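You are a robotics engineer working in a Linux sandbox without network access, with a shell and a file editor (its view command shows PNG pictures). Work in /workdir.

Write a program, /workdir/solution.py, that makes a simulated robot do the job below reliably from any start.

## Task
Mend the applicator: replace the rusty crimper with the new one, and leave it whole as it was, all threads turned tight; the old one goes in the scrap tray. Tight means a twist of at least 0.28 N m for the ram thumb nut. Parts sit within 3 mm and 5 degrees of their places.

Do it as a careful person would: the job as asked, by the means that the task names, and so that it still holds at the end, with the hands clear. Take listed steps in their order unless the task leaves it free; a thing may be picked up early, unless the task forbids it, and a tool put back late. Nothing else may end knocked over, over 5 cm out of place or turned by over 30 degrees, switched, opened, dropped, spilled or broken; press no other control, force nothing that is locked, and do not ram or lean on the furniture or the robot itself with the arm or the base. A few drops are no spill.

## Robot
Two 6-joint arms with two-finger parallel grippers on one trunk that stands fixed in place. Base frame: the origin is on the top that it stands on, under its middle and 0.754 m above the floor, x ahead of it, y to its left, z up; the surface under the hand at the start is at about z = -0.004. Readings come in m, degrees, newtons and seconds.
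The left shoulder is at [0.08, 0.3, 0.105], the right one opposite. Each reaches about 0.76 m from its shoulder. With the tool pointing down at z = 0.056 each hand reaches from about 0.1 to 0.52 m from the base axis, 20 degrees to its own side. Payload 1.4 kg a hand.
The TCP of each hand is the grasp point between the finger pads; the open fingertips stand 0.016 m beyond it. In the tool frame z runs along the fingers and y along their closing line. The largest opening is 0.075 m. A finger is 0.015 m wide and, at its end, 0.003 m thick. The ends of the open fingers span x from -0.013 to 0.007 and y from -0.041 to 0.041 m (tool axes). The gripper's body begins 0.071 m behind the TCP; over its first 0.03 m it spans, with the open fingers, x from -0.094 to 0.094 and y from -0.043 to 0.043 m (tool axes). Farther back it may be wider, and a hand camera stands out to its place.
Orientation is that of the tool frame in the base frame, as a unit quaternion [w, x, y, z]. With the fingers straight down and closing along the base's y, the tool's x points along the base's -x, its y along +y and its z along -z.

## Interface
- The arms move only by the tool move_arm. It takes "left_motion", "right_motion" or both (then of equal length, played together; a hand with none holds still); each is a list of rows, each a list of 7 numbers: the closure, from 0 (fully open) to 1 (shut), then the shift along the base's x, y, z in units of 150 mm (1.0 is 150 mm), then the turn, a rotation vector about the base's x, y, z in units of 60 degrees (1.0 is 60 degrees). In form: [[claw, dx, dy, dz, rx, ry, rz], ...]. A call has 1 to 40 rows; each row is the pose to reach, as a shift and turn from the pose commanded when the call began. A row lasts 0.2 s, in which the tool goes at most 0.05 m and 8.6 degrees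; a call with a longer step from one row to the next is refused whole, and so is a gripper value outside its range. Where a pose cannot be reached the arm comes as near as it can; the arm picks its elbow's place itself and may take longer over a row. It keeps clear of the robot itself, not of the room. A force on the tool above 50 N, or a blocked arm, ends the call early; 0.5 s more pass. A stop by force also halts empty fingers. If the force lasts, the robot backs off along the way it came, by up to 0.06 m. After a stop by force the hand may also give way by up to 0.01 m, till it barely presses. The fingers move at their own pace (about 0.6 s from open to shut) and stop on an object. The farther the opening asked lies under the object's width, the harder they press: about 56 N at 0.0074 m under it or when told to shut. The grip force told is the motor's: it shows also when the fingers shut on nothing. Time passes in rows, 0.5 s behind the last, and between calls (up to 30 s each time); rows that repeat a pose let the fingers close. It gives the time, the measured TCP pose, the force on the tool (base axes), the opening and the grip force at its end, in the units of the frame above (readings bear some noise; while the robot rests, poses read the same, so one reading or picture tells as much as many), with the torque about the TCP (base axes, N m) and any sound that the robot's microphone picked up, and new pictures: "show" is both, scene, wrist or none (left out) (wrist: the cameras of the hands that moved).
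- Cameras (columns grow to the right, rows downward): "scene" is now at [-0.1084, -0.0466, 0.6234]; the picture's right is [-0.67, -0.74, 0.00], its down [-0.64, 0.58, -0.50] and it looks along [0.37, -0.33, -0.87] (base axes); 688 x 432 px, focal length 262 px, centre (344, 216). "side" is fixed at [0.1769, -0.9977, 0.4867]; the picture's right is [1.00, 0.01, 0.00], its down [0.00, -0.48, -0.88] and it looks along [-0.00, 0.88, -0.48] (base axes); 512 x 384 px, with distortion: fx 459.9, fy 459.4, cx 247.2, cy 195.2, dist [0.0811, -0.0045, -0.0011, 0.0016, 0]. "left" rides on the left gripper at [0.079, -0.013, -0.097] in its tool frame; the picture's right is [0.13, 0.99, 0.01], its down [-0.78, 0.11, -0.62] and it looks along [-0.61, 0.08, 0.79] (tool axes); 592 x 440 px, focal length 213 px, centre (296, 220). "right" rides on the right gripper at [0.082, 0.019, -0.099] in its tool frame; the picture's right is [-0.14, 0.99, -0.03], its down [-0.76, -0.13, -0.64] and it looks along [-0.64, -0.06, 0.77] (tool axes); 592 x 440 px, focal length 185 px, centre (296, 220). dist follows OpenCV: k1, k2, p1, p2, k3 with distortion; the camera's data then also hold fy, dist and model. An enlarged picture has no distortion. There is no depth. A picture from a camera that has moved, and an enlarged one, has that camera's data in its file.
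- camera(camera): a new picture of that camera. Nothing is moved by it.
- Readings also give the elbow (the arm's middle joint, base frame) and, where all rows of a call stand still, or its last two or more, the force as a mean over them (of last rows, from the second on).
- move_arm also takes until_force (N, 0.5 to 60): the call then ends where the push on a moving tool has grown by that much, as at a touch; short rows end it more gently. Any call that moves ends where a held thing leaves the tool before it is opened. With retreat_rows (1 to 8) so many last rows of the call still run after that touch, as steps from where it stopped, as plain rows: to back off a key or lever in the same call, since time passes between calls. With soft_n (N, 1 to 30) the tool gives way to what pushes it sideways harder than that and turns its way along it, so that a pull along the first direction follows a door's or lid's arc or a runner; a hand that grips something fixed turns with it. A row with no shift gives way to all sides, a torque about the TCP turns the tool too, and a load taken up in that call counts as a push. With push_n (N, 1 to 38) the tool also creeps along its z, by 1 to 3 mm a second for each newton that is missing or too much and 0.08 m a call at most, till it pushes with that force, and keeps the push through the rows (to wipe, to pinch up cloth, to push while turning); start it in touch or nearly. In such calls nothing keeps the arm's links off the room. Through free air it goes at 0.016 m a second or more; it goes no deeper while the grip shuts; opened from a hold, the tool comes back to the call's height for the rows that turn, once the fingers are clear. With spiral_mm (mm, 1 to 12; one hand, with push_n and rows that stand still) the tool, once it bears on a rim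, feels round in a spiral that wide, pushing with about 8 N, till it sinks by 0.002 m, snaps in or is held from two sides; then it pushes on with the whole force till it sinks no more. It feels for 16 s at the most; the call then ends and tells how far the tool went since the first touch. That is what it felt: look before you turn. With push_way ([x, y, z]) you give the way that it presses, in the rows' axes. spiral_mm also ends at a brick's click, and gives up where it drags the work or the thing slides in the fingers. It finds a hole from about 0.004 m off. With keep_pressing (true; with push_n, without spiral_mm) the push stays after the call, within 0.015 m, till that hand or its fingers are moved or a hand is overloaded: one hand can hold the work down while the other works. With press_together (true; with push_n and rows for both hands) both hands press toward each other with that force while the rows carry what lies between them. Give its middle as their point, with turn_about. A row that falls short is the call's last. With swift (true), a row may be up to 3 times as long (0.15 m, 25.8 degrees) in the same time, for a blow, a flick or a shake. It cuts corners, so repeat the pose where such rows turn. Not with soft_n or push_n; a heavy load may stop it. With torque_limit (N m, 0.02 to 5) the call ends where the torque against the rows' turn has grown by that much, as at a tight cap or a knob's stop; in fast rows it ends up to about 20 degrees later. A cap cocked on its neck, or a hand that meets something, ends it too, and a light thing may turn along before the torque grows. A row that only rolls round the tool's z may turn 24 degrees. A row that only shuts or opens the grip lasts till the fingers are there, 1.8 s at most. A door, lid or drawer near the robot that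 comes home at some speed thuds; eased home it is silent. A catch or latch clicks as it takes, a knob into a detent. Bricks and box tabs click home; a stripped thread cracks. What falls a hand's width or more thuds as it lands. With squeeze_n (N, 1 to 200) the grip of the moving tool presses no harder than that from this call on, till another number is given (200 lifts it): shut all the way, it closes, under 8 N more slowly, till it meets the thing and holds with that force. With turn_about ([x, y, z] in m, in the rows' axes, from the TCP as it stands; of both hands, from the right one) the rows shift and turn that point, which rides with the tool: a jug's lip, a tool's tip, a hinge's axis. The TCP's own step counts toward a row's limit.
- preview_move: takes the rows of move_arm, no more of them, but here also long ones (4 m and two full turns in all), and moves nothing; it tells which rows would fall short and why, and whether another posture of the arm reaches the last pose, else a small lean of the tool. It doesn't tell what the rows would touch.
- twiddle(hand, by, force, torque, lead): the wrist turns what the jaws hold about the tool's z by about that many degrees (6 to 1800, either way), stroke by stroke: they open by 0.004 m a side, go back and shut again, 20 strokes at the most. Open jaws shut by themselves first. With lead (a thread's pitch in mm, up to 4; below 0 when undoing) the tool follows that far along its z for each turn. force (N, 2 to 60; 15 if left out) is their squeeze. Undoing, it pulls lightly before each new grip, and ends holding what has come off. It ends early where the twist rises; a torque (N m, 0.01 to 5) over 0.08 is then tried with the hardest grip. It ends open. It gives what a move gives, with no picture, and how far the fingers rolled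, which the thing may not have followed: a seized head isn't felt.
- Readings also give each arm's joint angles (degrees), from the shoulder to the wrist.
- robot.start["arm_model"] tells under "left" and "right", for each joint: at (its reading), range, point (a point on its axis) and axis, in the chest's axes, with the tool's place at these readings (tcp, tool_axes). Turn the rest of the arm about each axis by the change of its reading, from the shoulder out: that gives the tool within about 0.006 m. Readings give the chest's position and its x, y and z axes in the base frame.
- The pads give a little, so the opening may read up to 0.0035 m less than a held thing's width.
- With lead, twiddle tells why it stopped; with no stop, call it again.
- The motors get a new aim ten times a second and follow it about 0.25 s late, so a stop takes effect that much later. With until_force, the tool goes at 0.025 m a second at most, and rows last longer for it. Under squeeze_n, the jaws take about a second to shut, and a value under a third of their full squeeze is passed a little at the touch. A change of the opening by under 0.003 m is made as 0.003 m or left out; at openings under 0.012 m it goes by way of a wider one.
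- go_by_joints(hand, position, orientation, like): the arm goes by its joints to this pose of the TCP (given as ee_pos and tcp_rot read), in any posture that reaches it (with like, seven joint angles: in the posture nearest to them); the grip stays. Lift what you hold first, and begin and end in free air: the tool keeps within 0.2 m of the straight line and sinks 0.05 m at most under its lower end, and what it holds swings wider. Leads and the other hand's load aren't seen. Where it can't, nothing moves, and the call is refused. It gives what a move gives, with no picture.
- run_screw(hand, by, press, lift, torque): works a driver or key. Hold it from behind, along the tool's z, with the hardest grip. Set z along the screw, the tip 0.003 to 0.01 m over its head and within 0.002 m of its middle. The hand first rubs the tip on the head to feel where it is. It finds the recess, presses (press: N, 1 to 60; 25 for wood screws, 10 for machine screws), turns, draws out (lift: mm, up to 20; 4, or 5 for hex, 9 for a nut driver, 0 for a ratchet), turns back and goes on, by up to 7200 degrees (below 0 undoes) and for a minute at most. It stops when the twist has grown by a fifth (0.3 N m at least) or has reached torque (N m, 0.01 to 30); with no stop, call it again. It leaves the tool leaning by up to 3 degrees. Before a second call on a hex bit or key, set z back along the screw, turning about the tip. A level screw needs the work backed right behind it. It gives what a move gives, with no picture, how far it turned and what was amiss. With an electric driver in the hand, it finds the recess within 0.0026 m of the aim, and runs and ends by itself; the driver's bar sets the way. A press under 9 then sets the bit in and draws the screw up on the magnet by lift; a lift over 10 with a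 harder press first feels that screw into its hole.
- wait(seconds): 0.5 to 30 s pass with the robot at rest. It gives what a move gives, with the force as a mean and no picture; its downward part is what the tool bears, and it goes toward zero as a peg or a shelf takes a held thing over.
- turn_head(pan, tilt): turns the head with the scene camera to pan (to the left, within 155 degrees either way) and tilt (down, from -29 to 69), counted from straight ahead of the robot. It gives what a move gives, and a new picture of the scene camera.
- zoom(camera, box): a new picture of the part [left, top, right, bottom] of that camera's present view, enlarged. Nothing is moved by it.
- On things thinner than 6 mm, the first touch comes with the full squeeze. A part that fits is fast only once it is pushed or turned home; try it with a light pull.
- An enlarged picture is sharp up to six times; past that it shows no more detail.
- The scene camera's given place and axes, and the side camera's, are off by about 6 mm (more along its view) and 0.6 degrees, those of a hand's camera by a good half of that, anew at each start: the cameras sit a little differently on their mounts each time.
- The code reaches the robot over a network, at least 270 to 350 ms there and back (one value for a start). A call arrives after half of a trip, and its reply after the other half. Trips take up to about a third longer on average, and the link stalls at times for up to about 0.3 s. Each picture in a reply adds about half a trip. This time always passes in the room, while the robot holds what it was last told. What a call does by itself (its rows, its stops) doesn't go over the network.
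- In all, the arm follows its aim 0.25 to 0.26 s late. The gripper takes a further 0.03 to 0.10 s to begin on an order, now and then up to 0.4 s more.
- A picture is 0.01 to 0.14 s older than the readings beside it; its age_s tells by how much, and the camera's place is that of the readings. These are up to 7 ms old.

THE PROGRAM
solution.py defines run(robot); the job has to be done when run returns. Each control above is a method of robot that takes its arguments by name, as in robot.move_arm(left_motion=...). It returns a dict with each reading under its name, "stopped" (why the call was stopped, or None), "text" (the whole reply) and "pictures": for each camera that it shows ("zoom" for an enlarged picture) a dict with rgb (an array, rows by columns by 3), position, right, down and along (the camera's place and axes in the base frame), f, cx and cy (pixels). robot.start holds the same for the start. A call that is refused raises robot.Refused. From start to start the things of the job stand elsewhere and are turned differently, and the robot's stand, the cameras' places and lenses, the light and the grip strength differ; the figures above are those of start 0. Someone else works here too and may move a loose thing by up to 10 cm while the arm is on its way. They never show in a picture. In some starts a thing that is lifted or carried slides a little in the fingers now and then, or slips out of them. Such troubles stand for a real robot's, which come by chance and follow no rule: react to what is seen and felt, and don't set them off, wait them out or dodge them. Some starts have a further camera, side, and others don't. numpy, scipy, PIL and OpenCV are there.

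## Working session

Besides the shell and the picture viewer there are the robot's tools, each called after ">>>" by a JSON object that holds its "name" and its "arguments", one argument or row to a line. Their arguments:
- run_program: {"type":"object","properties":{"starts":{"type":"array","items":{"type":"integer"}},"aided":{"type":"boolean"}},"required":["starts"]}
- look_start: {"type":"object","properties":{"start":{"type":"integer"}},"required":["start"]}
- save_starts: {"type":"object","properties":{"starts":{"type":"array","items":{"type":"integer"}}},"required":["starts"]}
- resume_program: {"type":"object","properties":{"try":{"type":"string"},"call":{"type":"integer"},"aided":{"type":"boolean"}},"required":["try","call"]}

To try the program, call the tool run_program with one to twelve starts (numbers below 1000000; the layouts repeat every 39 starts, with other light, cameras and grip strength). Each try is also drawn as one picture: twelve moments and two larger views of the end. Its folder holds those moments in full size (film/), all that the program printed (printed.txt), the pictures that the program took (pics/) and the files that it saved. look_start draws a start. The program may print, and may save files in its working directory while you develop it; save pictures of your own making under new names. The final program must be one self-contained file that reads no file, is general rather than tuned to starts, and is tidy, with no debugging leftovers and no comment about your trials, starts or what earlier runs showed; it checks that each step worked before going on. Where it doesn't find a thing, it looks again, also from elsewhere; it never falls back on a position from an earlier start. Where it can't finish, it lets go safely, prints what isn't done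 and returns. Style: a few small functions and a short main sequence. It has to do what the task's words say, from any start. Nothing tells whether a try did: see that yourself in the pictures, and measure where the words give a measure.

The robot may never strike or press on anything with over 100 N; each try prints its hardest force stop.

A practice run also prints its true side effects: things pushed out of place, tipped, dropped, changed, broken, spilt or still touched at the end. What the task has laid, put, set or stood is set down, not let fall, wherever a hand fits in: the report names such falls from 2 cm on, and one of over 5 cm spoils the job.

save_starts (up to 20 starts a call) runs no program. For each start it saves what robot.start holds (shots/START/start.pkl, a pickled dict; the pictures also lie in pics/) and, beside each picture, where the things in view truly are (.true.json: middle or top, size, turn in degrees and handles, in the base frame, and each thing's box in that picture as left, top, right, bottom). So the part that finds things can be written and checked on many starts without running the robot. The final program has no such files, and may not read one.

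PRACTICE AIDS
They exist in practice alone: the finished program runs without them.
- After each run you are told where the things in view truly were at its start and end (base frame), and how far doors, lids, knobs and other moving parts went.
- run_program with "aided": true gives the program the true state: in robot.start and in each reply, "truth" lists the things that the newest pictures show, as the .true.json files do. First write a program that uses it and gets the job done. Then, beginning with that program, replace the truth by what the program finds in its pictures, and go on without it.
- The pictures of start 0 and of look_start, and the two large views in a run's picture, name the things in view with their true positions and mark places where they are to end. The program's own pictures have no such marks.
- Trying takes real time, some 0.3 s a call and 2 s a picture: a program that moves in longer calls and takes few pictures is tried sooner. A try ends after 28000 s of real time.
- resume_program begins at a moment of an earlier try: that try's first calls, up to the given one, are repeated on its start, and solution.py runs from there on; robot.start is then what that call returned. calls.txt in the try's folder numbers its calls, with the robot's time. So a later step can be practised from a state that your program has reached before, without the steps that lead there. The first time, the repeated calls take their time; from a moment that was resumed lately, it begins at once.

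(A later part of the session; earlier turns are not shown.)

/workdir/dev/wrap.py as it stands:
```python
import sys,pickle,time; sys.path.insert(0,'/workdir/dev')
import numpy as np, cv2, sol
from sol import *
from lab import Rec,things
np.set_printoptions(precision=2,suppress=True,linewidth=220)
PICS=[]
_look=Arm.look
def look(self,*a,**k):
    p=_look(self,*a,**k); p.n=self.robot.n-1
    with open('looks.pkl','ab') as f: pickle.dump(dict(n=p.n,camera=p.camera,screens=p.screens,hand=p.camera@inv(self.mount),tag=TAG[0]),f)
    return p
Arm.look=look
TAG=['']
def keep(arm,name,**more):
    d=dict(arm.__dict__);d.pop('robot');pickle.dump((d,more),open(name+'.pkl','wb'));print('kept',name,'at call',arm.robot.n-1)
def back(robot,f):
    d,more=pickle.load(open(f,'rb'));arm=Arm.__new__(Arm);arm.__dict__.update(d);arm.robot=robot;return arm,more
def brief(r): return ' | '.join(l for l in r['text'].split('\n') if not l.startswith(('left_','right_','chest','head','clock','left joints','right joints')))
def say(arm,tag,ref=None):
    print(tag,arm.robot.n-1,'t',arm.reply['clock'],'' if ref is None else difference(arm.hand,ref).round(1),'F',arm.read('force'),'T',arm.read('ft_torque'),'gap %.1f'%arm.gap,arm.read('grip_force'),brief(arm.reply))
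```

>>> {"name": "resume_program", "arguments": {
  "try": "009_start2",
  "call": 216,
  "aided": true
}}

```text
start 2: the program ran to its end; ended at 740 s after 105 calls; force stops 0; side effects: none; picture: runs/010_start2/film.png
truly, at the start (base frame, m): crimper middle [0.302, 0.143, 0.01], turned 82.0 degrees; blue spacer middle [0.242, 0.331, 0.036], turned -92.0 degrees; outer punch middle [0.242, 0.317, 0.044], turned -92.0 degrees; clamp plate middle [0.242, 0.331, 0.052], turned -92.0 degrees; ram thumb nut middle [0.243, 0.356, 0.064], turned 61.0 degrees; ram thumb nut middle [0.242, 0.305, 0.065], turned 104.0 degrees; rusty crimper middle [0.242, 0.314, 0.028], turned -92.0 degrees; scrap tray top [0.119, 0.499, -0.003], turned -51.0 degrees; leaflet middle [0.521, 0.331, 0.121], turned -92.0 degrees; crimper rest middle [0.315, 0.13, -0.001], turned -108.0 degrees; anvils bin middle [0.607, -0.311, 0.051], turned -91.0 degrees; dowels bin middle [0.612, -0.149, 0.051], turned -91.0 degrees; scrap tray middle [0.119, 0.499, 0.007], turned -51.0 degrees; spacers bin middle [0.617, 0.013, 0.051], turned -92.0 degrees; guides bin middle [0.637, 0.624, 0.051], turned -92.0 degrees
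truly, at the end (base frame, m): crimper middle [0.302, 0.143, 0.01], turned 82.0 degrees; blue spacer middle [0.328, 0.416, -0.003], turned -92.0 degrees; outer punch middle [0.168, 0.319, -0.003], turned -91.0 degrees; clamp plate middle [0.372, 0.336, -0.003], turned -92.0 degrees; ram thumb nut middle [0.327, 0.358, 0.001], turned -119.0 degrees; ram thumb nut middle [0.326, 0.298, 0.001], turned -94.0 degrees; rusty crimper middle [0.376, 0.429, -0.003], turned -92.0 degrees; scrap tray top [0.119, 0.499, -0.003], turned -51.0 degrees; anvils bin middle [0.607, -0.311, 0.051], turned -91.0 degrees; scrap tray middle [0.119, 0.499, 0.007], turned -51.0 degrees; crimper rest middle [0.315, 0.13, -0.001], turned -108.0 degrees; leaflet middle [0.521, 0.331, 0.121], turned -92.0 degrees; dowels bin middle [0.612, -0.149, 0.051], turned -91.0 degrees; spacers bin middle [0.617, 0.013, 0.051], turned -92.0 degrees
clamp 7 t 527.1 [-0.2  0.   0.3  0.   0.  -0.2] F [-0.7 -0.2  0.1] T [ 0.02 -0.03  0.01] gap 25.8 51.8 
 up 11 t 532.2 [ 0.1 -0.4 33.   0.1 -0.  -0.2] F [ 0.2  0.1 -3. ] T [ 0.04 -0.05 -0.04] gap 25.8 51.8 
 down 19 t 554.5 [-0.4  0.2  0.7  0.1  0.2 -0. ] F [ 1.9 -0.6  2.1] T [ 0.03 -0.04  0.06] gap 25.8 51.8 
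punch 33 t 592.4 [-0.5 -0.5 -0.1 -0.   0.  -0. ] F [-0.5  0.3 -0.6] T [ 0.04 -0.02  0.01] gap 24.0 52.5 
 up 37 t 598.1 [-0.1  0.2 38.3 -0.1  0.3  0.1] F [-0.5 -0.6 -2.9] T [ 0.02 -0.05  0.04] gap 24.0 52.2 
 down 46 t 609.0 [ 0.9 -0.5 49.6 -0.4 -0.   0.1] F [ 0.9 -0.2 -0.3] T [ 0.02  0.   -0.01] gap 24.0 52.2 left hand out of reach, approached as far as the arm can: row 1 (row 1: the arm would meet the robot's body; short by 0.004 m and 1.0 degrees)
spacer 59 t 638.6 [-0.1  0.   0.5 -0.2  0.4 -0. ] F [-1.1 -0.4  0.4] T [ 0.04 -0.01  0.  ] gap 21.4 51.8 
 up 63 t 644.6 [-0.4  0.  48.4 -0.1 -0.   0.1] F [-0.1 -0.1 -1.1] T [-0.01 -0.01  0.  ] gap 21.4 51.8 
 down 68 t 655.7 [-1.2 -0.7  1.1 -0.1  0.3 -0. ] F [-1.1 -0.8  3. ] T [ 0.05 -0.04  0.05] gap 21.4 52.3 
rusty 79 t 682.9 [-0.6  0.1  0.5 -0.1  0.4 -0. ] F [-0.7 -0.2 -0.8] T [0.06 0.04 0.  ] gap 19.7 51.8 
 up 83 t 689.4 [ 0.2 -0.1 55.1 -0.2  0.4  0.1] F [-1.5 -1.1 -4.2] T [ 0.02 -0.04  0.01] gap 19.7 51.7 
 down 90 t 709.3 [-1.  -1.6 -0.8 -0.   0.  -0.2] F [-1.6 -1.3  2.6] T [-0.04 -0.02 -0.04] gap 19.7 52.4 
kept bare at call 95
143.0636806488037
```

```bash
cd /workdir && ls && ls dev runs && cat solution.py
```

```text
dev
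pics
runs
shots
solution.py
start0
dev:
__pycache__
ba0.pkl
ba0.py
ba1.py
base0.py
core0.py
fing0.py
fing1.py
fric.py
kin0.py
kin1.py
lab.py
m.png
m_scene.png
m_side.png
mont.py
sol.py
t2.py
t3.py
truths.py
v005.pkl
v005b.pkl
v005c.pkl
wrap.py

runs:
003_start1
003_start4
003_start7
004_start1
005_start0
005_start4
005_start5
005_start7
006_start2
007_start2
008_start2
009_start2
010_start2
import sys; sys.path.insert(0,'/workdir/dev')
from wrap import *
def run(robot):
    robot=Rec(robot);t0=time.time()
    arm,m=back(robot,'/workdir/runs/009_start2/nuts.pkl');body,k=m['body'],m['k']
    allb=[moved(body,s*k) for s in BODY.solids]
    def views(c,solids,tag,z=100):
        for psi in(0,-50,-90,-130,-180):
            arm.swing(body@pointing_down((*c,z),psi));TAG[0]=tag;arm.look(solids)
    parks=((-10,130),(0,-75),(-90,85),(-120,130))
    for i,(name,sh,w) in enumerate((('clamp',CLAMP,26),('punch',PUNCH,24),('spacer',SPACER,22),('rusty',CRIMPER,20))):
        P=body@pose((0,0,(54-8*i)*k));G=pointing_down((0,0,1.5+FINGERTIP),(0,180,0,180)[i]);H=P@G
        arm.swing(body@pose((0,0,100))@G);arm.grip(w*k+12)
        TAG[0]=('on',name);arm.look(allb)
        arm.settle(raised(H,14),1.2);arm.slide(H);arm.settle(H)
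        arm.grip(0);say(arm,name,H);TAG[0]=('grip',name);arm.look(allb)
        for z in(12,25,(74+10-54+8*i)*k):
            arm.slide(raised(H,z),5)
        say(arm,' up',H);TAG[0]=('held',name);arm.look(allb)
        H=body@pose((*parks[i],0))@G
        arm.swing(raised(H,90));arm.slide(raised(H,10),15);arm.settle(raised(H,6));arm.slide(raised(H,-1),3);say(arm,' down',H)
        arm.grip(w*k+12);arm.slide(raised(H,25));TAG[0]=('lying',name);arm.look([moved(H@inv(G),sh.solids[0]*k)],10);arm.slide(raised(H,90),20)
    arm.grip(75)
    keep(arm,'bare',body=body,k=k,parks=parks)
    views((0,0),[moved(body,prism(oblong(-70,90,-45,45),10,30)*k),moved(body,prism(oblong(-30,30,-5,5),10,78)*k)],('studs',),110)
    print(time.time()-t0)
```

```bash
cd /workdir && cat dev/sol.py
```

```text
"""Mend the applicator: change its rusty crimper for the new one.

Lengths are in mm and angles in degrees; a pose is a 4 x 4 matrix. The hand's
camera finds everything by fitting the things' edges to its pictures.
"""
from collections import namedtuple

import cv2
import numpy as np
from numpy.linalg import inv, norm
from scipy.optimize import least_squares
from scipy.spatial import ConvexHull
from scipy.spatial.transform import Rotation


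class Trouble(Exception):
    """A step could not be done."""


# ---------------------------------------------------------------- poses

def pose(shift=(0, 0, 0), turn=(0, 0, 0)):
    T = np.eye(4)
    T[:3, :3] = cv2.Rodrigues(np.radians(np.array(turn, float)))[0]
    T[:3, 3] = shift
    return T


def level(place, yaw=0):
    return pose(place, (0, 0, yaw))


def step(x):
    return pose(x[:3], x[3:])


def as_step(T):
    return np.r_[T[:3, 3], Rotation.from_matrix(T[:3, :3]).as_rotvec(degrees=True)]


def difference(A, B):
    """Shift and turn, in base axes, that lead from pose B to pose A."""
    return np.r_[A[:3, 3] - B[:3, 3], as_step(A @ inv(B))[3:]]


def moved(T, points):
    return np.asarray(points, float) @ T[:3, :3].T + T[:3, 3]


def raised(T, by):
    return pose((0, 0, by)) @ T


def heading(T):
    return np.degrees(np.arctan2(T[1, 0], T[0, 0]))


def tilt(T):
    return np.degrees(np.arccos(min(1, abs(T[2, 2]))))


def pointing_down(place, yaw):
    """The hand with its fingers down and its camera toward yaw."""
    return level(place, yaw) @ pose(turn=(180, 0, 0))


# ---------------------------------------------------------------- shapes
# An edge sample is a point, a tangent and a sign that tells whether the inner
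# side is the brighter (1), the darker (-1) or either (0). Solids are convex.

Shape = namedtuple("Shape", "edges solids")
SEAT, THICK, STUD_X, STUD_TOP, NUT_HEIGHT, FINGERTIP = 30, 8, 25, 74, 15, 14.7


def lines(corners, z=None, bright=0, gap=1.5, closed=True):
    corners = np.array([c if z is None else (*c, z) for c in corners], float)
    rows = []
    for a, b in zip(corners, np.roll(corners, -1, 0) if closed else corners[1:]):
        n = max(1, int(norm(b - a) / gap))
        rows += [[*(a + (b - a) * (i + .5) / n), *((b - a) / norm(b - a)), bright] for i in range(n)]
    return np.array(rows)


def ring(x, y, z, radius, bright=0, n=20):
    a = np.arange(n) * 2 * np.pi / n
    c, s, o = np.cos(a), np.sin(a), np.zeros(n)
    return np.c_[x + radius * c, y + radius * s, o + z, -s, c, o, o + bright]


def oblong(x0, x1, y0, y1):
    return [(x0, y0), (x1, y0), (x1, y1), (x0, y1)]


def prism(corners, z0, z1):
    return np.array([(c[0], c[1], z) for c in corners for z in (z0, z1)], float)


def sized(shape, scale):
    return Shape(shape.edges * ([scale] * 3 + [1] * 4), [s * scale for s in shape.solids])


def plate_shape(width, nose, bore=3.5):
    """A flat part with two holes; nose is its outline's right half ahead of them."""
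    half = [(-34, -width / 2)] + nose
    outline = half + [(x, -y) for x, y in half[::-1]]
    holes = [ring(x, 0, THICK, bore, n=24) for x in (-STUD_X, STUD_X)]
    return Shape(np.vstack([lines(outline, THICK)] + holes), [prism(outline, 0, THICK)])


def finger_shape(gap):
    outline = [(-44, 1.9, -29.1), (-17.3, .1, 1), (-4.8, .1, 14.75), (5.85, .1, 14.6),
               (6.1, 2.8, 14.75), (6.45, 7.65, -12.95), (6.65, 26.7, -58.9)]
    knuckle = [(6.5, 0, -13), (6.5, 7.7, -13), (-30, 0, -13), (-30, 7.7, -13)]
    solids = [np.vstack([knuckle, prism(oblong(-5, 6, 0, 2.8), 14, 14.7)]),
              np.vstack([knuckle, prism(oblong(-72, 6.7, 0, 27), -75, -59)])]
    edges = lines(outline, bright=1, gap=1, closed=False) + [0, gap / 2, 0, 0, 0, 0, 0]
    return Shape(np.vstack([edges, edges * [1, -1, 1, 1, -1, 1, -1]]),
                 [(s + [0, gap / 2, 0]) * [1, side, 1] for s in solids for side in (1, -1)])


BODY = Shape(
    np.vstack([lines([(-112, y), (82, y)], 9, gap=4, closed=False) for y in (-45, 45)]
              + [lines([(x, -37), (x, 37)], 9, gap=4, closed=False) for x in (-120, 90)]
              + [ring(x, y, 13.95, 2.05, -1) for x in (-108, 78) for y in (-34, 34)]
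              + [ring(-58, y, 25.05, 1.6, -1) for y in (-21.5, 21.5)]
              + [lines(oblong(-12.05, 32.05, -38.5, -25.4), 10.1, 1),
                 lines(oblong(-77, -65, -14.1, 14.1), 38.3, gap=2.5)]),
    [prism(oblong(-120, 90, -45, 45), 0, 9), prism(oblong(-85, 48, -14, 14), 9, 26),
     prism(oblong(-70, -46, -29, 29), 9, 22), prism(oblong(-77, -65, -14, 14), 9, 38.3),
     prism(oblong(-116, -78, -17, 17), 9, 42)])
NUT = Shape(np.vstack([ring(0, 0, NUT_HEIGHT, 12.2, n=48), ring(0, 0, NUT_HEIGHT, 3.1, -1, 32)]),
            [prism(ring(0, 0, 0, 12.5, n=12), 5, NUT_HEIGHT)])
STACK = Shape(np.zeros((0, 7)), [prism(oblong(-34, 68, -12, 12), SEAT, 54), prism(oblong(-37, 37, -13, 13), SEAT, 78)])
CRIMPER = plate_shape(20, [(54, -10), (68, -6), (68, -3), (57, -2)])
SPACER = plate_shape(22, [(34, -11)])
PUNCH = plate_shape(24, [(47, -12), (62, -7), (62, -4), (51, -2.7)])
CLAMP = plate_shape(26, [(34, -13)])


# ---------------------------------------------------------------- vision

Match = namedtuple("Match", "pose support info")


def hidden(points, eye, solids, margin):
    """Which points cannot be seen from eye for the solids, grown by margin."""
    out = np.zeros(len(points), bool)
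    for solid in solids:
        planes = ConvexHull(solid).equations
        far = planes[:, :3] @ eye + planes[:, 3] - margin
        near = points @ planes[:, :3].T + planes[:, 3] - margin
        cross = near / (near - far + 1e-12)
        enter = np.where(near > 0, np.where(far < 0, cross, 2), 0).max(1)
        out |= enter < np.where((near <= 0) & (far > 0), cross, 1).min(1)
    return out


def camera_pose(data):
    T = pose(1000 * np.array(data["position"]))
    T[:3, :3] = Rotation.from_matrix(np.c_[data["right"], data["down"], data["along"]]).as_matrix()
    return T


def edge_maps(image):
    """How clear an edge there is at each pixel, for eight directions across it."""
    gx, gy = (cv2.Sobel(image, -1, *d, scale=.25) for d in ((1, 0), (0, 1)))
    maps = []
    for a in np.arange(8) * np.pi / 8:
        c, s = float(np.cos(a)), float(np.sin(a))
        across = norm(gx * c + gy * s, axis=2) - 1.5 * norm(gy * c - gx * s, axis=2)
        clear = np.clip((across / (image.mean(2) + 40) - .03) / .12, 0, 1)
        maps.append(cv2.GaussianBlur(cv2.dilate(clear, np.ones((3, 3))), (0, 0), 1))
    return maps


class Picture:
    """A picture, the camera's true pose, and the solids that ride in front of it."""

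    def __init__(self, data, camera, screens):
        self.image = cv2.GaussianBlur(data["rgb"].astype("f4"), (0, 0), .8)
        self.f, self.centre = data["f"], np.array([data["cx"], data["cy"]]) - .5
        self.size = np.array(self.image.shape[1::-1])
        self.told, self.camera, self.screens = camera_pose(data), camera, screens

    def pixels(self, points):
        local = (points - self.camera[:3, 3]) @ self.camera[:3, :3]
        return local[..., :2] / np.maximum(local[..., 2:], 1) * self.f + self.centre

    def colours(self, uv):
        return cv2.remap(self.image, uv.astype("f4"), None, cv2.INTER_LINEAR, borderMode=cv2.BORDER_REPLICATE)

    def shows(self, points, others=()):
        uv = self.pixels(points)
        inside = np.all((uv > 4) & (uv < self.size - 5), 1)
        return inside & ~hidden(points, self.camera[:3, 3], [*self.screens, *others], 1.5)

    def from_above(self, xs, ys, z):
        """The picture laid onto a level plane (rows along y), and where that is valid."""
        uv = self.pixels(np.stack(np.broadcast_arrays(xs[None], ys[:, None], z), -1))
        clear = np.ones(self.image.shape[:2], "u1")
        for solid in self.screens:
            cv2.fillConvexPoly(clear, cv2.convexHull(self.pixels(solid).astype("i4")), 0)
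        clear = cv2.erode(clear, np.ones((9, 9)), borderValue=0)
        return self.colours(uv), cv2.remap(clear, uv.astype("f4"), None, cv2.INTER_NEAREST) > 0

    def steps(self, uv, normal, bright, reach):
        """Where, and how clearly, the colour steps along each normal."""
        offsets = np.arange(-reach - 2, reach + 3.)
        line = uv[:, None] + offsets[:, None] * normal[:, None]
        side = (normal[:, ::-1] * [1, -1])[:, None]
        colour = sum(self.colours(line + k * side) for k in (-1, 0, 1)) / 3
        slope = colour[:, 2:] - colour[:, :-2]
        size = norm(slope, axis=2)
        a, b, c = size[:, :-2], size[:, 1:-1], size[:, 2:]
        peak = (b > a) & (b >= c) & (slope[:, 1:-1].sum(2) * bright[:, None] >= 0)
        where = offsets[2:-2] + np.clip((c - a) / np.maximum(4 * b - 2 * a - 2 * c, 1e-6), -.5, .5)
        return where, peak * np.clip((b / (colour[:, 2:-2].mean(2) + 40) - .04) / .2, 0, 1)

    def fit(self, shape, guess, spread, reach=3, others=()):
        """Draw a shape onto the edges within reach of it; spread is the guess's uncertainty."""
        points = moved(guess, shape.edges[:, :3])
        own = [moved(guess, s) for s in shape.solids]
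        edges = shape.edges[self.shows(points, others) & ~hidden(points, self.camera[:3, 3], own, -.3)]
        if len(edges) < .2 * len(points):
            return Match(guess, 0, None)

        def trace(x, ahead=0):
            return self.pixels(moved(guess @ step(x), edges[:, :3] + ahead * edges[:, 3:6]))

        x, rows, prior = np.zeros(6), np.arange(len(edges)), np.diag(1 / np.square(spread))
        widest = max(4, reach * self.f / norm(points.mean(0) - self.camera[:3, 3]))
        for span in np.geomspace(widest, 3, 4).round():
            uv = trace(x)
            normal = (trace(x, .1) - uv)[:, ::-1] * [1, -1]
            normal /= norm(normal, axis=1, keepdims=True) + 1e-9
            where, strength = self.steps(uv, normal, edges[:, 6], span)
            J = np.array([((trace(x + .01 * e) - uv) * normal).sum(1) / .01 for e in np.eye(6)]).T
            start = x
            for width in span * np.array([.6, .5, .4, .3, .25, .25]):
                miss = where - (J @ (x - start))[:, None]
                weight = strength / (1 + (miss / width) ** 2) ** 2 / 2
                best = weight.argmax(1)
                miss, weight = miss[rows, best], weight[rows, best]
                info = J.T @ (J * weight[:, None])
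                x = x + np.linalg.solve(info + prior, J.T @ (weight * miss) - prior @ x)
        return Match(guess @ step(x), np.mean((abs(miss) < 1.2) & (weight > .02)), info)

    def candidates(self, shape, around, radius, yaws, cell, count=5):
        """Level poses near a place at which a shape's flat edges meet the picture's."""
        top = np.median(shape.edges[:, 2])
        edges = shape.edges[abs(shape.edges[:, 2] - top) < 5][::2]
        rim = int(norm(edges[:, :2], axis=1).max() / cell) + 2
        n = int(radius / cell)
        grid = cell * np.arange(-n - rim, n + rim + 1)
        image, valid = self.from_above(around[0] + grid, around[1] + grid, around[2] + top)
        maps = [m * valid for m in edge_maps(image)]
        best, turned = np.zeros((2, 2 * n + 1, 2 * n + 1), "f4")
        for yaw in yaws:
            R = level((0, 0, 0), yaw)
            spots = (moved(R, edges[:, :3]) / cell).round().astype(int) + rim
            ways = ((np.degrees(np.arctan2(edges[:, 4], edges[:, 3])) + yaw + 90) / 22.5).round().astype(int) % 8
            votes = np.zeros_like(best)
            for (u, v, _), way in zip(spots, ways):
                votes += maps[way][v:v + 2 * n + 1, u:u + 2 * n + 1]
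            turned[votes > best] = yaw
            best = np.maximum(best, votes)
        found = []
        while len(found) < count and best.max() > .25 * len(edges):
            v, u = np.unravel_index(best.argmax(), best.shape)
            found.append(level(np.add(around, [(u - n) * cell, (v - n) * cell, 0]), turned[v, u]))
            cv2.circle(best, (int(u), int(v)), 6, 0, -1)
        return found


def best_of(matches):
    return max(matches, key=lambda m: m.support, default=Match(None, 0, None))


# ---------------------------------------------------------------- the arm

class Arm:
    """One arm, moved and read in true poses: its readings corrected by a model of their errors."""
    JOINTS = [0, 1, 3, 4, 5, 6]
    STICK = np.array([.4, .6, .75, .45, .35, .5])    # how far friction lets each joint lag
    SAG = np.array([0, .65, 1.15, 0, 0, 0]) / 250    # each joint's give per mm of lever

    def __init__(self, robot, side):
        self.robot, self.side, self.reply = robot, side, robot.start
        model, chest = robot.start["arm_model"][side], 1000 * np.array(robot.start["chest position"])
        self.home, self.limits, axes, points = (
            np.array(model[key], float)[self.JOINTS] for key in ("at", "range", "axis", "point"))
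        self.axes, self.points = axes / norm(axes, axis=1, keepdims=True), 1000 * points + chest
        self.tool = pose(1000 * np.array(model["tcp"]) + chest)
        self.tool[:3, :3] = Rotation.from_matrix(np.transpose(model["tool_axes"])).as_matrix()
        self.foot = self.points[0] * [1, 1, 0]
        self.offsets, self.flange = np.zeros(6), np.eye(4)
        self.aim, self.opening = self.told, 75
        self.lens = robot.camera(camera=side)["pictures"][side]
        self.told_mount = self.mount = inv(self.told) @ camera_pose(self.lens)

    def read(self, name):
        return np.array(self.reply[f"{self.side}_{name}"])

    @property
    def joints(self):
        return self.read("joint angles")[self.JOINTS]

    @property
    def gap(self):
        return 1000 * self.read("finger_gap")

    @property
    def told(self):
        turn = Rotation.from_quat(np.roll(self.read("tcp_rot"), -1)).as_rotvec(degrees=True)
        return pose(1000 * self.read("ee_pos"), turn)

    @property
    def hand(self):
        return self.corrected(self.told, self.joints)

    def forward(self, joints):
        """The tool's pose at these joint angles, and its motion per degree of each."""
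        T, axes, points = np.eye(4), [], []
        for axis, point, angle in zip(self.axes, self.points, joints - self.home):
            axes.append(T[:3, :3] @ axis)
            points.append(moved(T, point))
            turn = pose(point, axis * angle)
            turn[:3, 3] -= turn[:3, :3] @ point
            T = T @ turn
        T = T @ self.tool
        return T, np.c_[np.radians(np.cross(axes, T[:3, 3] - np.array(points))), axes].T

    def corrected(self, told, joints):
        plain, J = self.forward(joints)
        true, _ = self.forward(joints + self.offsets - self.SAG * np.degrees(J[2]))
        return true @ inv(plain) @ told @ self.flange

    def solve(self, hand):
        """The joint readings at which the hand truly has this pose, and their room to the limits."""
        wrist = moved(hand, moved(inv(self.tool), self.points[5])) - self.foot
        bearing = np.degrees(np.arctan2(wrist[1], wrist[0]))
        roll = (heading(hand) - bearing) % 360 - 180
        joints = np.array([bearing * np.sign(self.axes[0, 2]), 10, 80, 85, 90, roll * np.sign(self.axes[5, 2])])
        for _ in range(25):
            told, J = self.forward(joints)
            miss = difference(hand, self.corrected(told, joints))
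            if norm(miss) < .02:
                return joints, min((joints - self.limits[:, 0]).min(), (self.limits[:, 1] - joints).min())
            joints = joints + np.clip(np.linalg.lstsq(J, miss, rcond=None)[0], -20, 20)
        return joints, -90

    def play(self, aims, **options):
        """Run through these aims (poses as the motors read them), one a row."""
        for first in range(0, len(aims), 40):
            part = aims[first:first + 40]
            rows = [[1 - self.opening / 75, *(difference(a, self.aim) / ([150] * 3 + [60] * 3))] for a in part]
            self.reply = self.robot.move_arm(**{f"{self.side}_motion": np.array(rows).tolist()}, **options)
            self.aim = part[-1]
            if self.reply["stopped"]:
                self.aim = self.told
                return False
        return True

    def line_to(self, aim, pace):
        way = difference(aim, self.aim)
        n = int(max(norm(way[:3]) / pace, norm(way[3:]) / 6)) + 1
        return [pose(self.aim[:3, 3] + way[:3] * t, way[3:] * t) @ pose(-self.aim[:3, 3]) @ self.aim
                for t in np.arange(1, n + 1) / n]

    def slide(self, hand, pace=8, **options):
        """Go straight to a pose, each joint led by as much as it will lag."""
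        start, end = self.solve(self.hand)[0], self.solve(hand)[0]
        lead = self.STICK * np.tanh(8 * (end - start) / max(1, abs(end - start).max()))
        aims = self.line_to(self.forward(start + lead)[0], 20)
        held, self.aim = self.aim, aims[-1]
        aims += self.line_to(self.forward(end + lead)[0], pace)
        self.aim = held
        return self.play(aims, **options)

    def swing(self, hand):
        """Go to a pose through free air, by the joints, with an even change of height."""
        start, end = self.joints, np.clip(self.solve(hand)[0], *self.limits.T)
        z0, z1 = self.told[2, 3], self.forward(end)[0][2, 3]
        n = int(abs(end - start) @ [1, .7, .7, 0, 1, 1] / 6) + 3
        aims = [self.forward(start + (end - start) * t)[0] for t in np.arange(1, n + 1) / n]
        for aim, z in zip(aims, np.linspace(z0, z1, n + 1)[1:]):
            aim[2, 3] = z
        return self.play(self.line_to(aims[0], 30) + aims[1:])

    def settle(self, hand, within=.7, tries=5):
        """Come to rest at a pose: a dying wiggle frees the joints from their friction."""
        joints = self.solve(hand)[0]
        wiggle = [self.forward(joints + self.STICK * [1, 1, -1, 1, 1, 1] * size)[0]
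                  for size in [*(2.6 * (-.87) ** np.arange(12)), 0]]
        for attempt in range(tries):
            self.play(self.line_to(wiggle[-1], 12) + wiggle)
            miss = difference(self.hand, hand)
            self.aim = self.aim @ step(as_step(inv(self.aim) @ self.told) * (1 if norm(miss) > 1.5 else .4))
            if norm(miss * [1, 1, .8, .4, .4, .4]) < within:
                return True
        return False

    def grip(self, opening, force=200):
        self.opening = float(np.clip(opening, 0, 75))
        self.play([self.aim] * 2, squeeze_n=force)

    def twiddle(self, **how):
        self.reply = self.robot.twiddle(hand=self.side, **how)
        self.aim = self.told
        return self.reply

    def look(self, solids=None, margin=10, box=None):
        """A picture of the hand's camera, enlarged to just show these solids."""
        whole = Picture(self.lens, self.hand @ self.mount, [])
        if solids is not None:
            uv = np.clip(whole.pixels(np.vstack(solids)), 0, whole.size)
            half = whole.size / 2 * np.clip(((np.ptp(uv, axis=0) + 2 * margin) / whole.size).max(), .25, .95)
            middle = np.clip((uv.min(0) + uv.max(0)) / 2, half, whole.size - half)
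            box = np.r_[middle - half, middle + half] / np.tile(whole.size, 2)
        if box is None:
            data = self.robot.camera(camera=self.side)["pictures"][self.side]
        else:
            box = [int(v) for v in box * np.tile(whole.size, 2)]
            data = self.robot.zoom(camera=self.side, box=box)["pictures"]["zoom"]
        hand = self.corrected(camera_pose(data) @ inv(self.told_mount), self.joints)
        return Picture(data, hand @ self.mount, [moved(hand, s) for s in finger_shape(self.gap).solids])

    def lookout(self, bearing, distance, height=150):
        """A pose from which the camera looks outward over the bench."""
        return pointing_down(moved(level(self.foot, bearing), (distance, 0, height)), bearing + 180)


# ---------------------------------------------------------------- calibration

def measure_mount(arm):
    """Find how the camera truly sits on the hand, from the fingers at two openings."""
    seen = []
    for opening in (22, 75):
        arm.grip(opening)
        fingers = finger_shape(opening)
        picture = arm.look([moved(arm.hand, fingers.edges[fingers.edges[:, 2] > -35, :3])])
        picture.camera, picture.screens = arm.told_mount, []
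        guesses = [pose((x, y, 0)) for x in (-4, 0, 4) for y in (-4, 0, 4)]
        match = best_of(picture.fit(fingers, g, [4, 4, 4, .3, .3, .3], 4) for g in guesses)
        if match.support < .6:
            return False
        seen.append(match)
    info = sum(m.info for m in seen) + np.diag(1 / np.square([4, 4, 4, .25, .25, .25]))
    error = np.linalg.solve(info, sum(m.info @ as_step(m.pose) for m in seen))
    arm.mount = inv(step(error)) @ arm.told_mount
    return True


def spot_body(picture, scale, around, radius, yaws):
    """The applicator in a picture whose camera may be some degrees off."""
    body, stack = sized(BODY, scale), sized(STACK, scale)

    def fit(guess, reach):
        return picture.fit(body, guess, [20, 20, 20, 4, 4, 4], reach, [moved(guess, s) for s in stack.solids])

    rough = [fit(g, reach) for g in picture.candidates(body, around, radius, yaws, 2.5, 8) for reach in (6, 14)]
    return best_of(fit(m.pose, 4) for m in rough)


def adjust(arm, views):
    """Fit the arm's errors and the applicator's pose and size to all views of it."""
    first = views[0][0] @ arm.mount @ views[0][2]
    spread = np.r_[.3, .7, .7, 3, 3, 3, [.7] * 3, [.2] * 3, 50, 50, 20, 10, .06]

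    def apply(x):
        arm.offsets, arm.flange = x[:6], step(x[6:12])
        return level(first[:3, 3] * [1, 1, 0] + x[12:15], heading(first) + x[15]), 1 + x[16]

    def misses(x):
        body, scale = apply(x)
        rows = []
        for told, joints, seen in views:
            seen = pose(seen[:3, 3] * (scale - 1)) @ seen
            found = arm.corrected(told, joints) @ arm.mount @ seen
            rows.append(as_step(inv(body) @ found) / [.5, .4, .4, .2, .2, .2])
        return np.r_[np.ravel(rows), x / spread]

    return apply(least_squares(misses, np.zeros(17), x_scale=spread, loss="soft_l1", f_scale=2).x)


def find_applicator(robot):
    """The arm that has the applicator before it, and a first view of that."""
    sides = ["left", "right"][::1 if robot.start["head pan, tilt"][0] > 0 else -1]
    arms = [Arm(robot, side) for side in sides]
    for bearing, distance in ((0, 170), (30, 190), (-30, 190), (0, 240), (0, 130)):
        for arm in arms:
            arm.swing(arm.lookout(bearing, distance))
            picture = arm.look()
            match = spot_body(picture, 1, arm.foot + [220, 0, 0], 230, range(0, 360, 4))
            if match.support > .65:
                return arm, picture, match
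    raise Trouble("the applicator was not found")


def calibrate(arm, picture, match):
    """Look at the applicator from all round; gives its pose and size, and corrects the arm."""
    def view(scale):
        seen = inv(picture.camera) @ match.pose
        seen[:3, 3] /= scale
        return picture.told @ inv(arm.told_mount), arm.joints, seen

    views = [view(1)]
    body, scale = adjust(arm, views)
    mounted = False
    for out, aside, height, roll in ((0, 0, 150, 0), (0, 0, 120, 50), (0, 0, 115, 95), (-20, -90, 125, 70),
                                     (45, 0, 140, 0), (-45, 0, 115, 0), (0, 0, 145, -50), (0, 0, 115, -95),
                                     (-20, 100, 125, -70)):
        x, y, _ = body[:3, 3] - arm.foot
        frame = level(body[:3, 3], np.degrees(np.arctan2(y, x)))
        arm.swing(frame @ pointing_down((max(out, 120 - np.hypot(x, y)), aside, height), 180 + roll))
        mounted = mounted or measure_mount(arm)
        picture = arm.look([moved(body, s * scale) for s in BODY.solids], 25 if len(views) < 4 else 10)
        match = spot_body(picture, scale, body[:3, 3], 40, heading(body) + np.arange(-9, 10, 3))
        if match.support > .75:
            views.append(view(scale))
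            body, scale = adjust(arm, views)
    if len(views) < 6 or not mounted:
        raise Trouble("the applicator could not be measured")
    return adjust(arm, views[1:])
```

```bash
cd /workdir && cat dev/wrap.py dev/lab.py dev/truths.py dev/mont.py; wc dev/*.py
```

```text
import sys,pickle,time; sys.path.insert(0,'/workdir/dev')
import numpy as np, cv2, sol
from sol import *
from lab import Rec,things
np.set_printoptions(precision=2,suppress=True,linewidth=220)
PICS=[]
_look=Arm.look
def look(self,*a,**k):
    p=_look(self,*a,**k); p.n=self.robot.n-1
    with open('looks.pkl','ab') as f: pickle.dump(dict(n=p.n,camera=p.camera,screens=p.screens,hand=p.camera@inv(self.mount),tag=TAG[0]),f)
    return p
Arm.look=look
TAG=['']
def keep(arm,name,**more):
    d=dict(arm.__dict__);d.pop('robot');pickle.dump((d,more),open(name+'.pkl','wb'));print('kept',name,'at call',arm.robot.n-1)
def back(robot,f):
    d,more=pickle.load(open(f,'rb'));arm=Arm.__new__(Arm);arm.__dict__.update(d);arm.robot=robot;return arm,more
def brief(r): return ' | '.join(l for l in r['text'].split('\n') if not l.startswith(('left_','right_','chest','head','clock','left joints','right joints')))
def say(arm,tag,ref=None):
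    print(tag,arm.robot.n-1,'t',arm.reply['clock'],'' if ref is None else difference(arm.hand,ref).round(1),'F',arm.read('force'),'T',arm.read('ft_torque'),'gap %.1f'%arm.gap,arm.read('grip_force'),brief(arm.reply))
import numpy as np, pickle
from scipy.spatial.transform import Rotation as Rot
class Rec:
    """records all calls"""
    def __init__(s,robot,keep=True):
        s.__dict__['r']=robot; s.__dict__['f']=open('log.pkl','wb'); s.__dict__['n']=0
        s.dump('start',{},robot.start)
    def dump(s,name,kw,r):
        q=dict(r); q['pictures']={c:{a:b for a,b in p.items() if a!='rgb'} for c,p in r.get('pictures',{}).items()}
        pickle.dump((s.n,name,kw,q),s.f); s.f.flush(); s.__dict__['n']+=1
    def __getattr__(s,name):
        a=getattr(s.r,name)
        if name in('start','Refused'): return a
        def call(**kw):
            r=a(**kw); s.dump(name,kw,r); return r
        return call
def load(d):
    out=[]
    with open(d+'/log.pkl','rb') as f:
        while True:
            try: out.append(pickle.load(f))
            except EOFError: return out
def quat(q): return Rot.from_quat([q[1],q[2],q[3],q[0]]).as_matrix()
def down(psi):
    c,s=np.cos(np.radians(psi)),np.sin(np.radians(psi))
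    return np.array([[c,s,0],[s,-c,0],[0,0,-1.]])
def proj(p,X):
    d=np.array(X)-p['position']; z=d@p['along']
    return np.array([p['cx']+p['f']*(d@p['right'])/z,p['cy']+p['f']*(d@p['down'])/z])
def things(r):
    t=r['truth']; t=t['things'] if isinstance(t,dict) else t
    return t
class Arm:
    def __init__(s,robot,h): s.robot=robot; s.h=h; s.r=robot.start; s.claw=0
    @property
    def p(s): return np.array(s.r[s.h+'_ee_pos'])
    @property
    def R(s): return quat(s.r[s.h+'_tcp_rot'])
    def rel(s,d,w=(0,0,0),claw=None,step=.025,n=None,**kw):
        if claw is not None: s.claw=claw
        d=np.array(d,float);w=np.array(w,float)
        n=n or int(max(1,np.ceil(np.linalg.norm(d)/step),np.ceil(np.linalg.norm(w)/7)))
        rows=[[s.claw,*(d*(i+1)/n/.15),*(w*(i+1)/n/60)] for i in range(n)]
        s.r=s.robot.move_arm(**{s.h+'_motion':[[float(x) for x in r] for r in rows]},**kw); return s.r
    def to(s,p,R,it=1,**kw):
        for i in range(it):
            s.rel(np.array(p)-s.p,Rot.from_matrix(R@s.R.T).as_rotvec(degrees=True),**kw)
        return s.r
    def say(s,tag=''):
        h=s.h;r=s.r
        print(tag,r['clock'],r[h+'_ee_pos'],r[h+'_joint angles'],'F',r[h+'_force'],'T',r[h+'_ft_torque'],'gap',r[h+'_finger_gap'],r[h+'_grip_force'],r['stopped'] or '')
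    def zoom(s,uv,k):
        w,h=592,440
        u=np.clip(uv[0],w/k/2,w-w/k/2);v=np.clip(uv[1],h/k/2,h-h/k/2)
        return s.robot.zoom(camera=s.h,box=[int(u-w/k/2),int(v-h/k/2),int(u+w/k/2),int(v+h/k/2)])['pictures']['zoom']
    def pic(s): return s.robot.camera(camera=s.h)['pictures'][s.h]
import json,glob,cv2
def rdpic(f):
    p=json.load(open(f[:-4]+'.json'))
    for k in('position','right','down','along'): p[k]=np.array(p[k])
    p['rgb']=cv2.imread(f)[:,:,::-1].copy(); p['file']=f
    return p
def loadrun(d):
    """log with pictures attached (by order)"""
    L=load(d); fs=[f for f in sorted(glob.glob(d+'/pics/*.png'),key=lambda f:int(f.split('/')[-1].split('_')[0])) if not f.split('/')[-1].startswith('000_')]
    i=0
    for n,name,kw,r in L[1:]:
        for c in r['pictures']:
            r['pictures'][c]['file']=fs[i]; i+=1
    assert i==len(fs),(i,len(fs))
    return L
def save(im,f='/workdir/dev/m.png'): cv2.imwrite(f,np.ascontiguousarray(im[:,:,::-1]))
import json,glob,pickle
def truth(s):
    out=[];seen=set()
    for f in sorted(glob.glob(f'/workdir/shots/{s}/pics/*.true.json')):
        for t in json.load(open(f))['things']:
            k=(t['name'],tuple(t.get('centre',t.get('top'))))
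            if k not in seen: seen.add(k); out.append(t)
    return out
if __name__=='__main__':
  for s in range(39):
    d=pickle.load(open(f'/workdir/shots/{s}/start.pkl','rb'))
    print('==',s,d['head pan, tilt'],d['left_ee_pos'],d['right_ee_pos'],[(c,p['f']) for c,p in d['pictures'].items()])
    for t in sorted(truth(s),key=lambda t:t['name']):
        if 'bin' in t['name'] or 'top' in t: continue
        print('   ',t['name'],t['centre'],t['size'],t['yaw'],t['tilt'],t['foot_top_z'])
import sys
from PIL import Image
def mont(files,out,cols=2,scale=1.0):
    ims=[Image.open(f).convert('RGB') if isinstance(f,str) else Image.fromarray(f) for f in files]
    ims=[i.resize((int(i.width*scale),int(i.height*scale)),Image.LANCZOS) if scale!=1 else i for i in ims]
    w=max(i.width for i in ims);h=max(i.height for i in ims)
    W=Image.new('RGB',(w*cols,h*((len(ims)+cols-1)//cols)))
    for k,i in enumerate(ims): W.paste(i,(k%cols*w,k//cols*h))
    W.save(out)
if __name__=='__main__':
    mont(sys.argv[3:],'/workdir/dev/m.png',int(sys.argv[1]),float(sys.argv[2]))
   41    86  2816 dev/ba0.py
   32   107  1829 dev/ba1.py
   55   188  3830 dev/base0.py
  150  1032  7083 dev/core0.py
   29    78  1901 dev/fing0.py
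   49   120  3089 dev/fing1.py
   25    63  1224 dev/fric.py
   27    51  1400 dev/kin0.py
   26    74  1492 dev/kin1.py
   72   216  3282 dev/lab.py
   11    45   582 dev/mont.py
  524  3124 24067 dev/sol.py
    8    78   863 dev/t2.py
   20    76  1157 dev/t3.py
   15    53   737 dev/truths.py
   20    66  1148 dev/wrap.py
 1104  5457 56500 total
```

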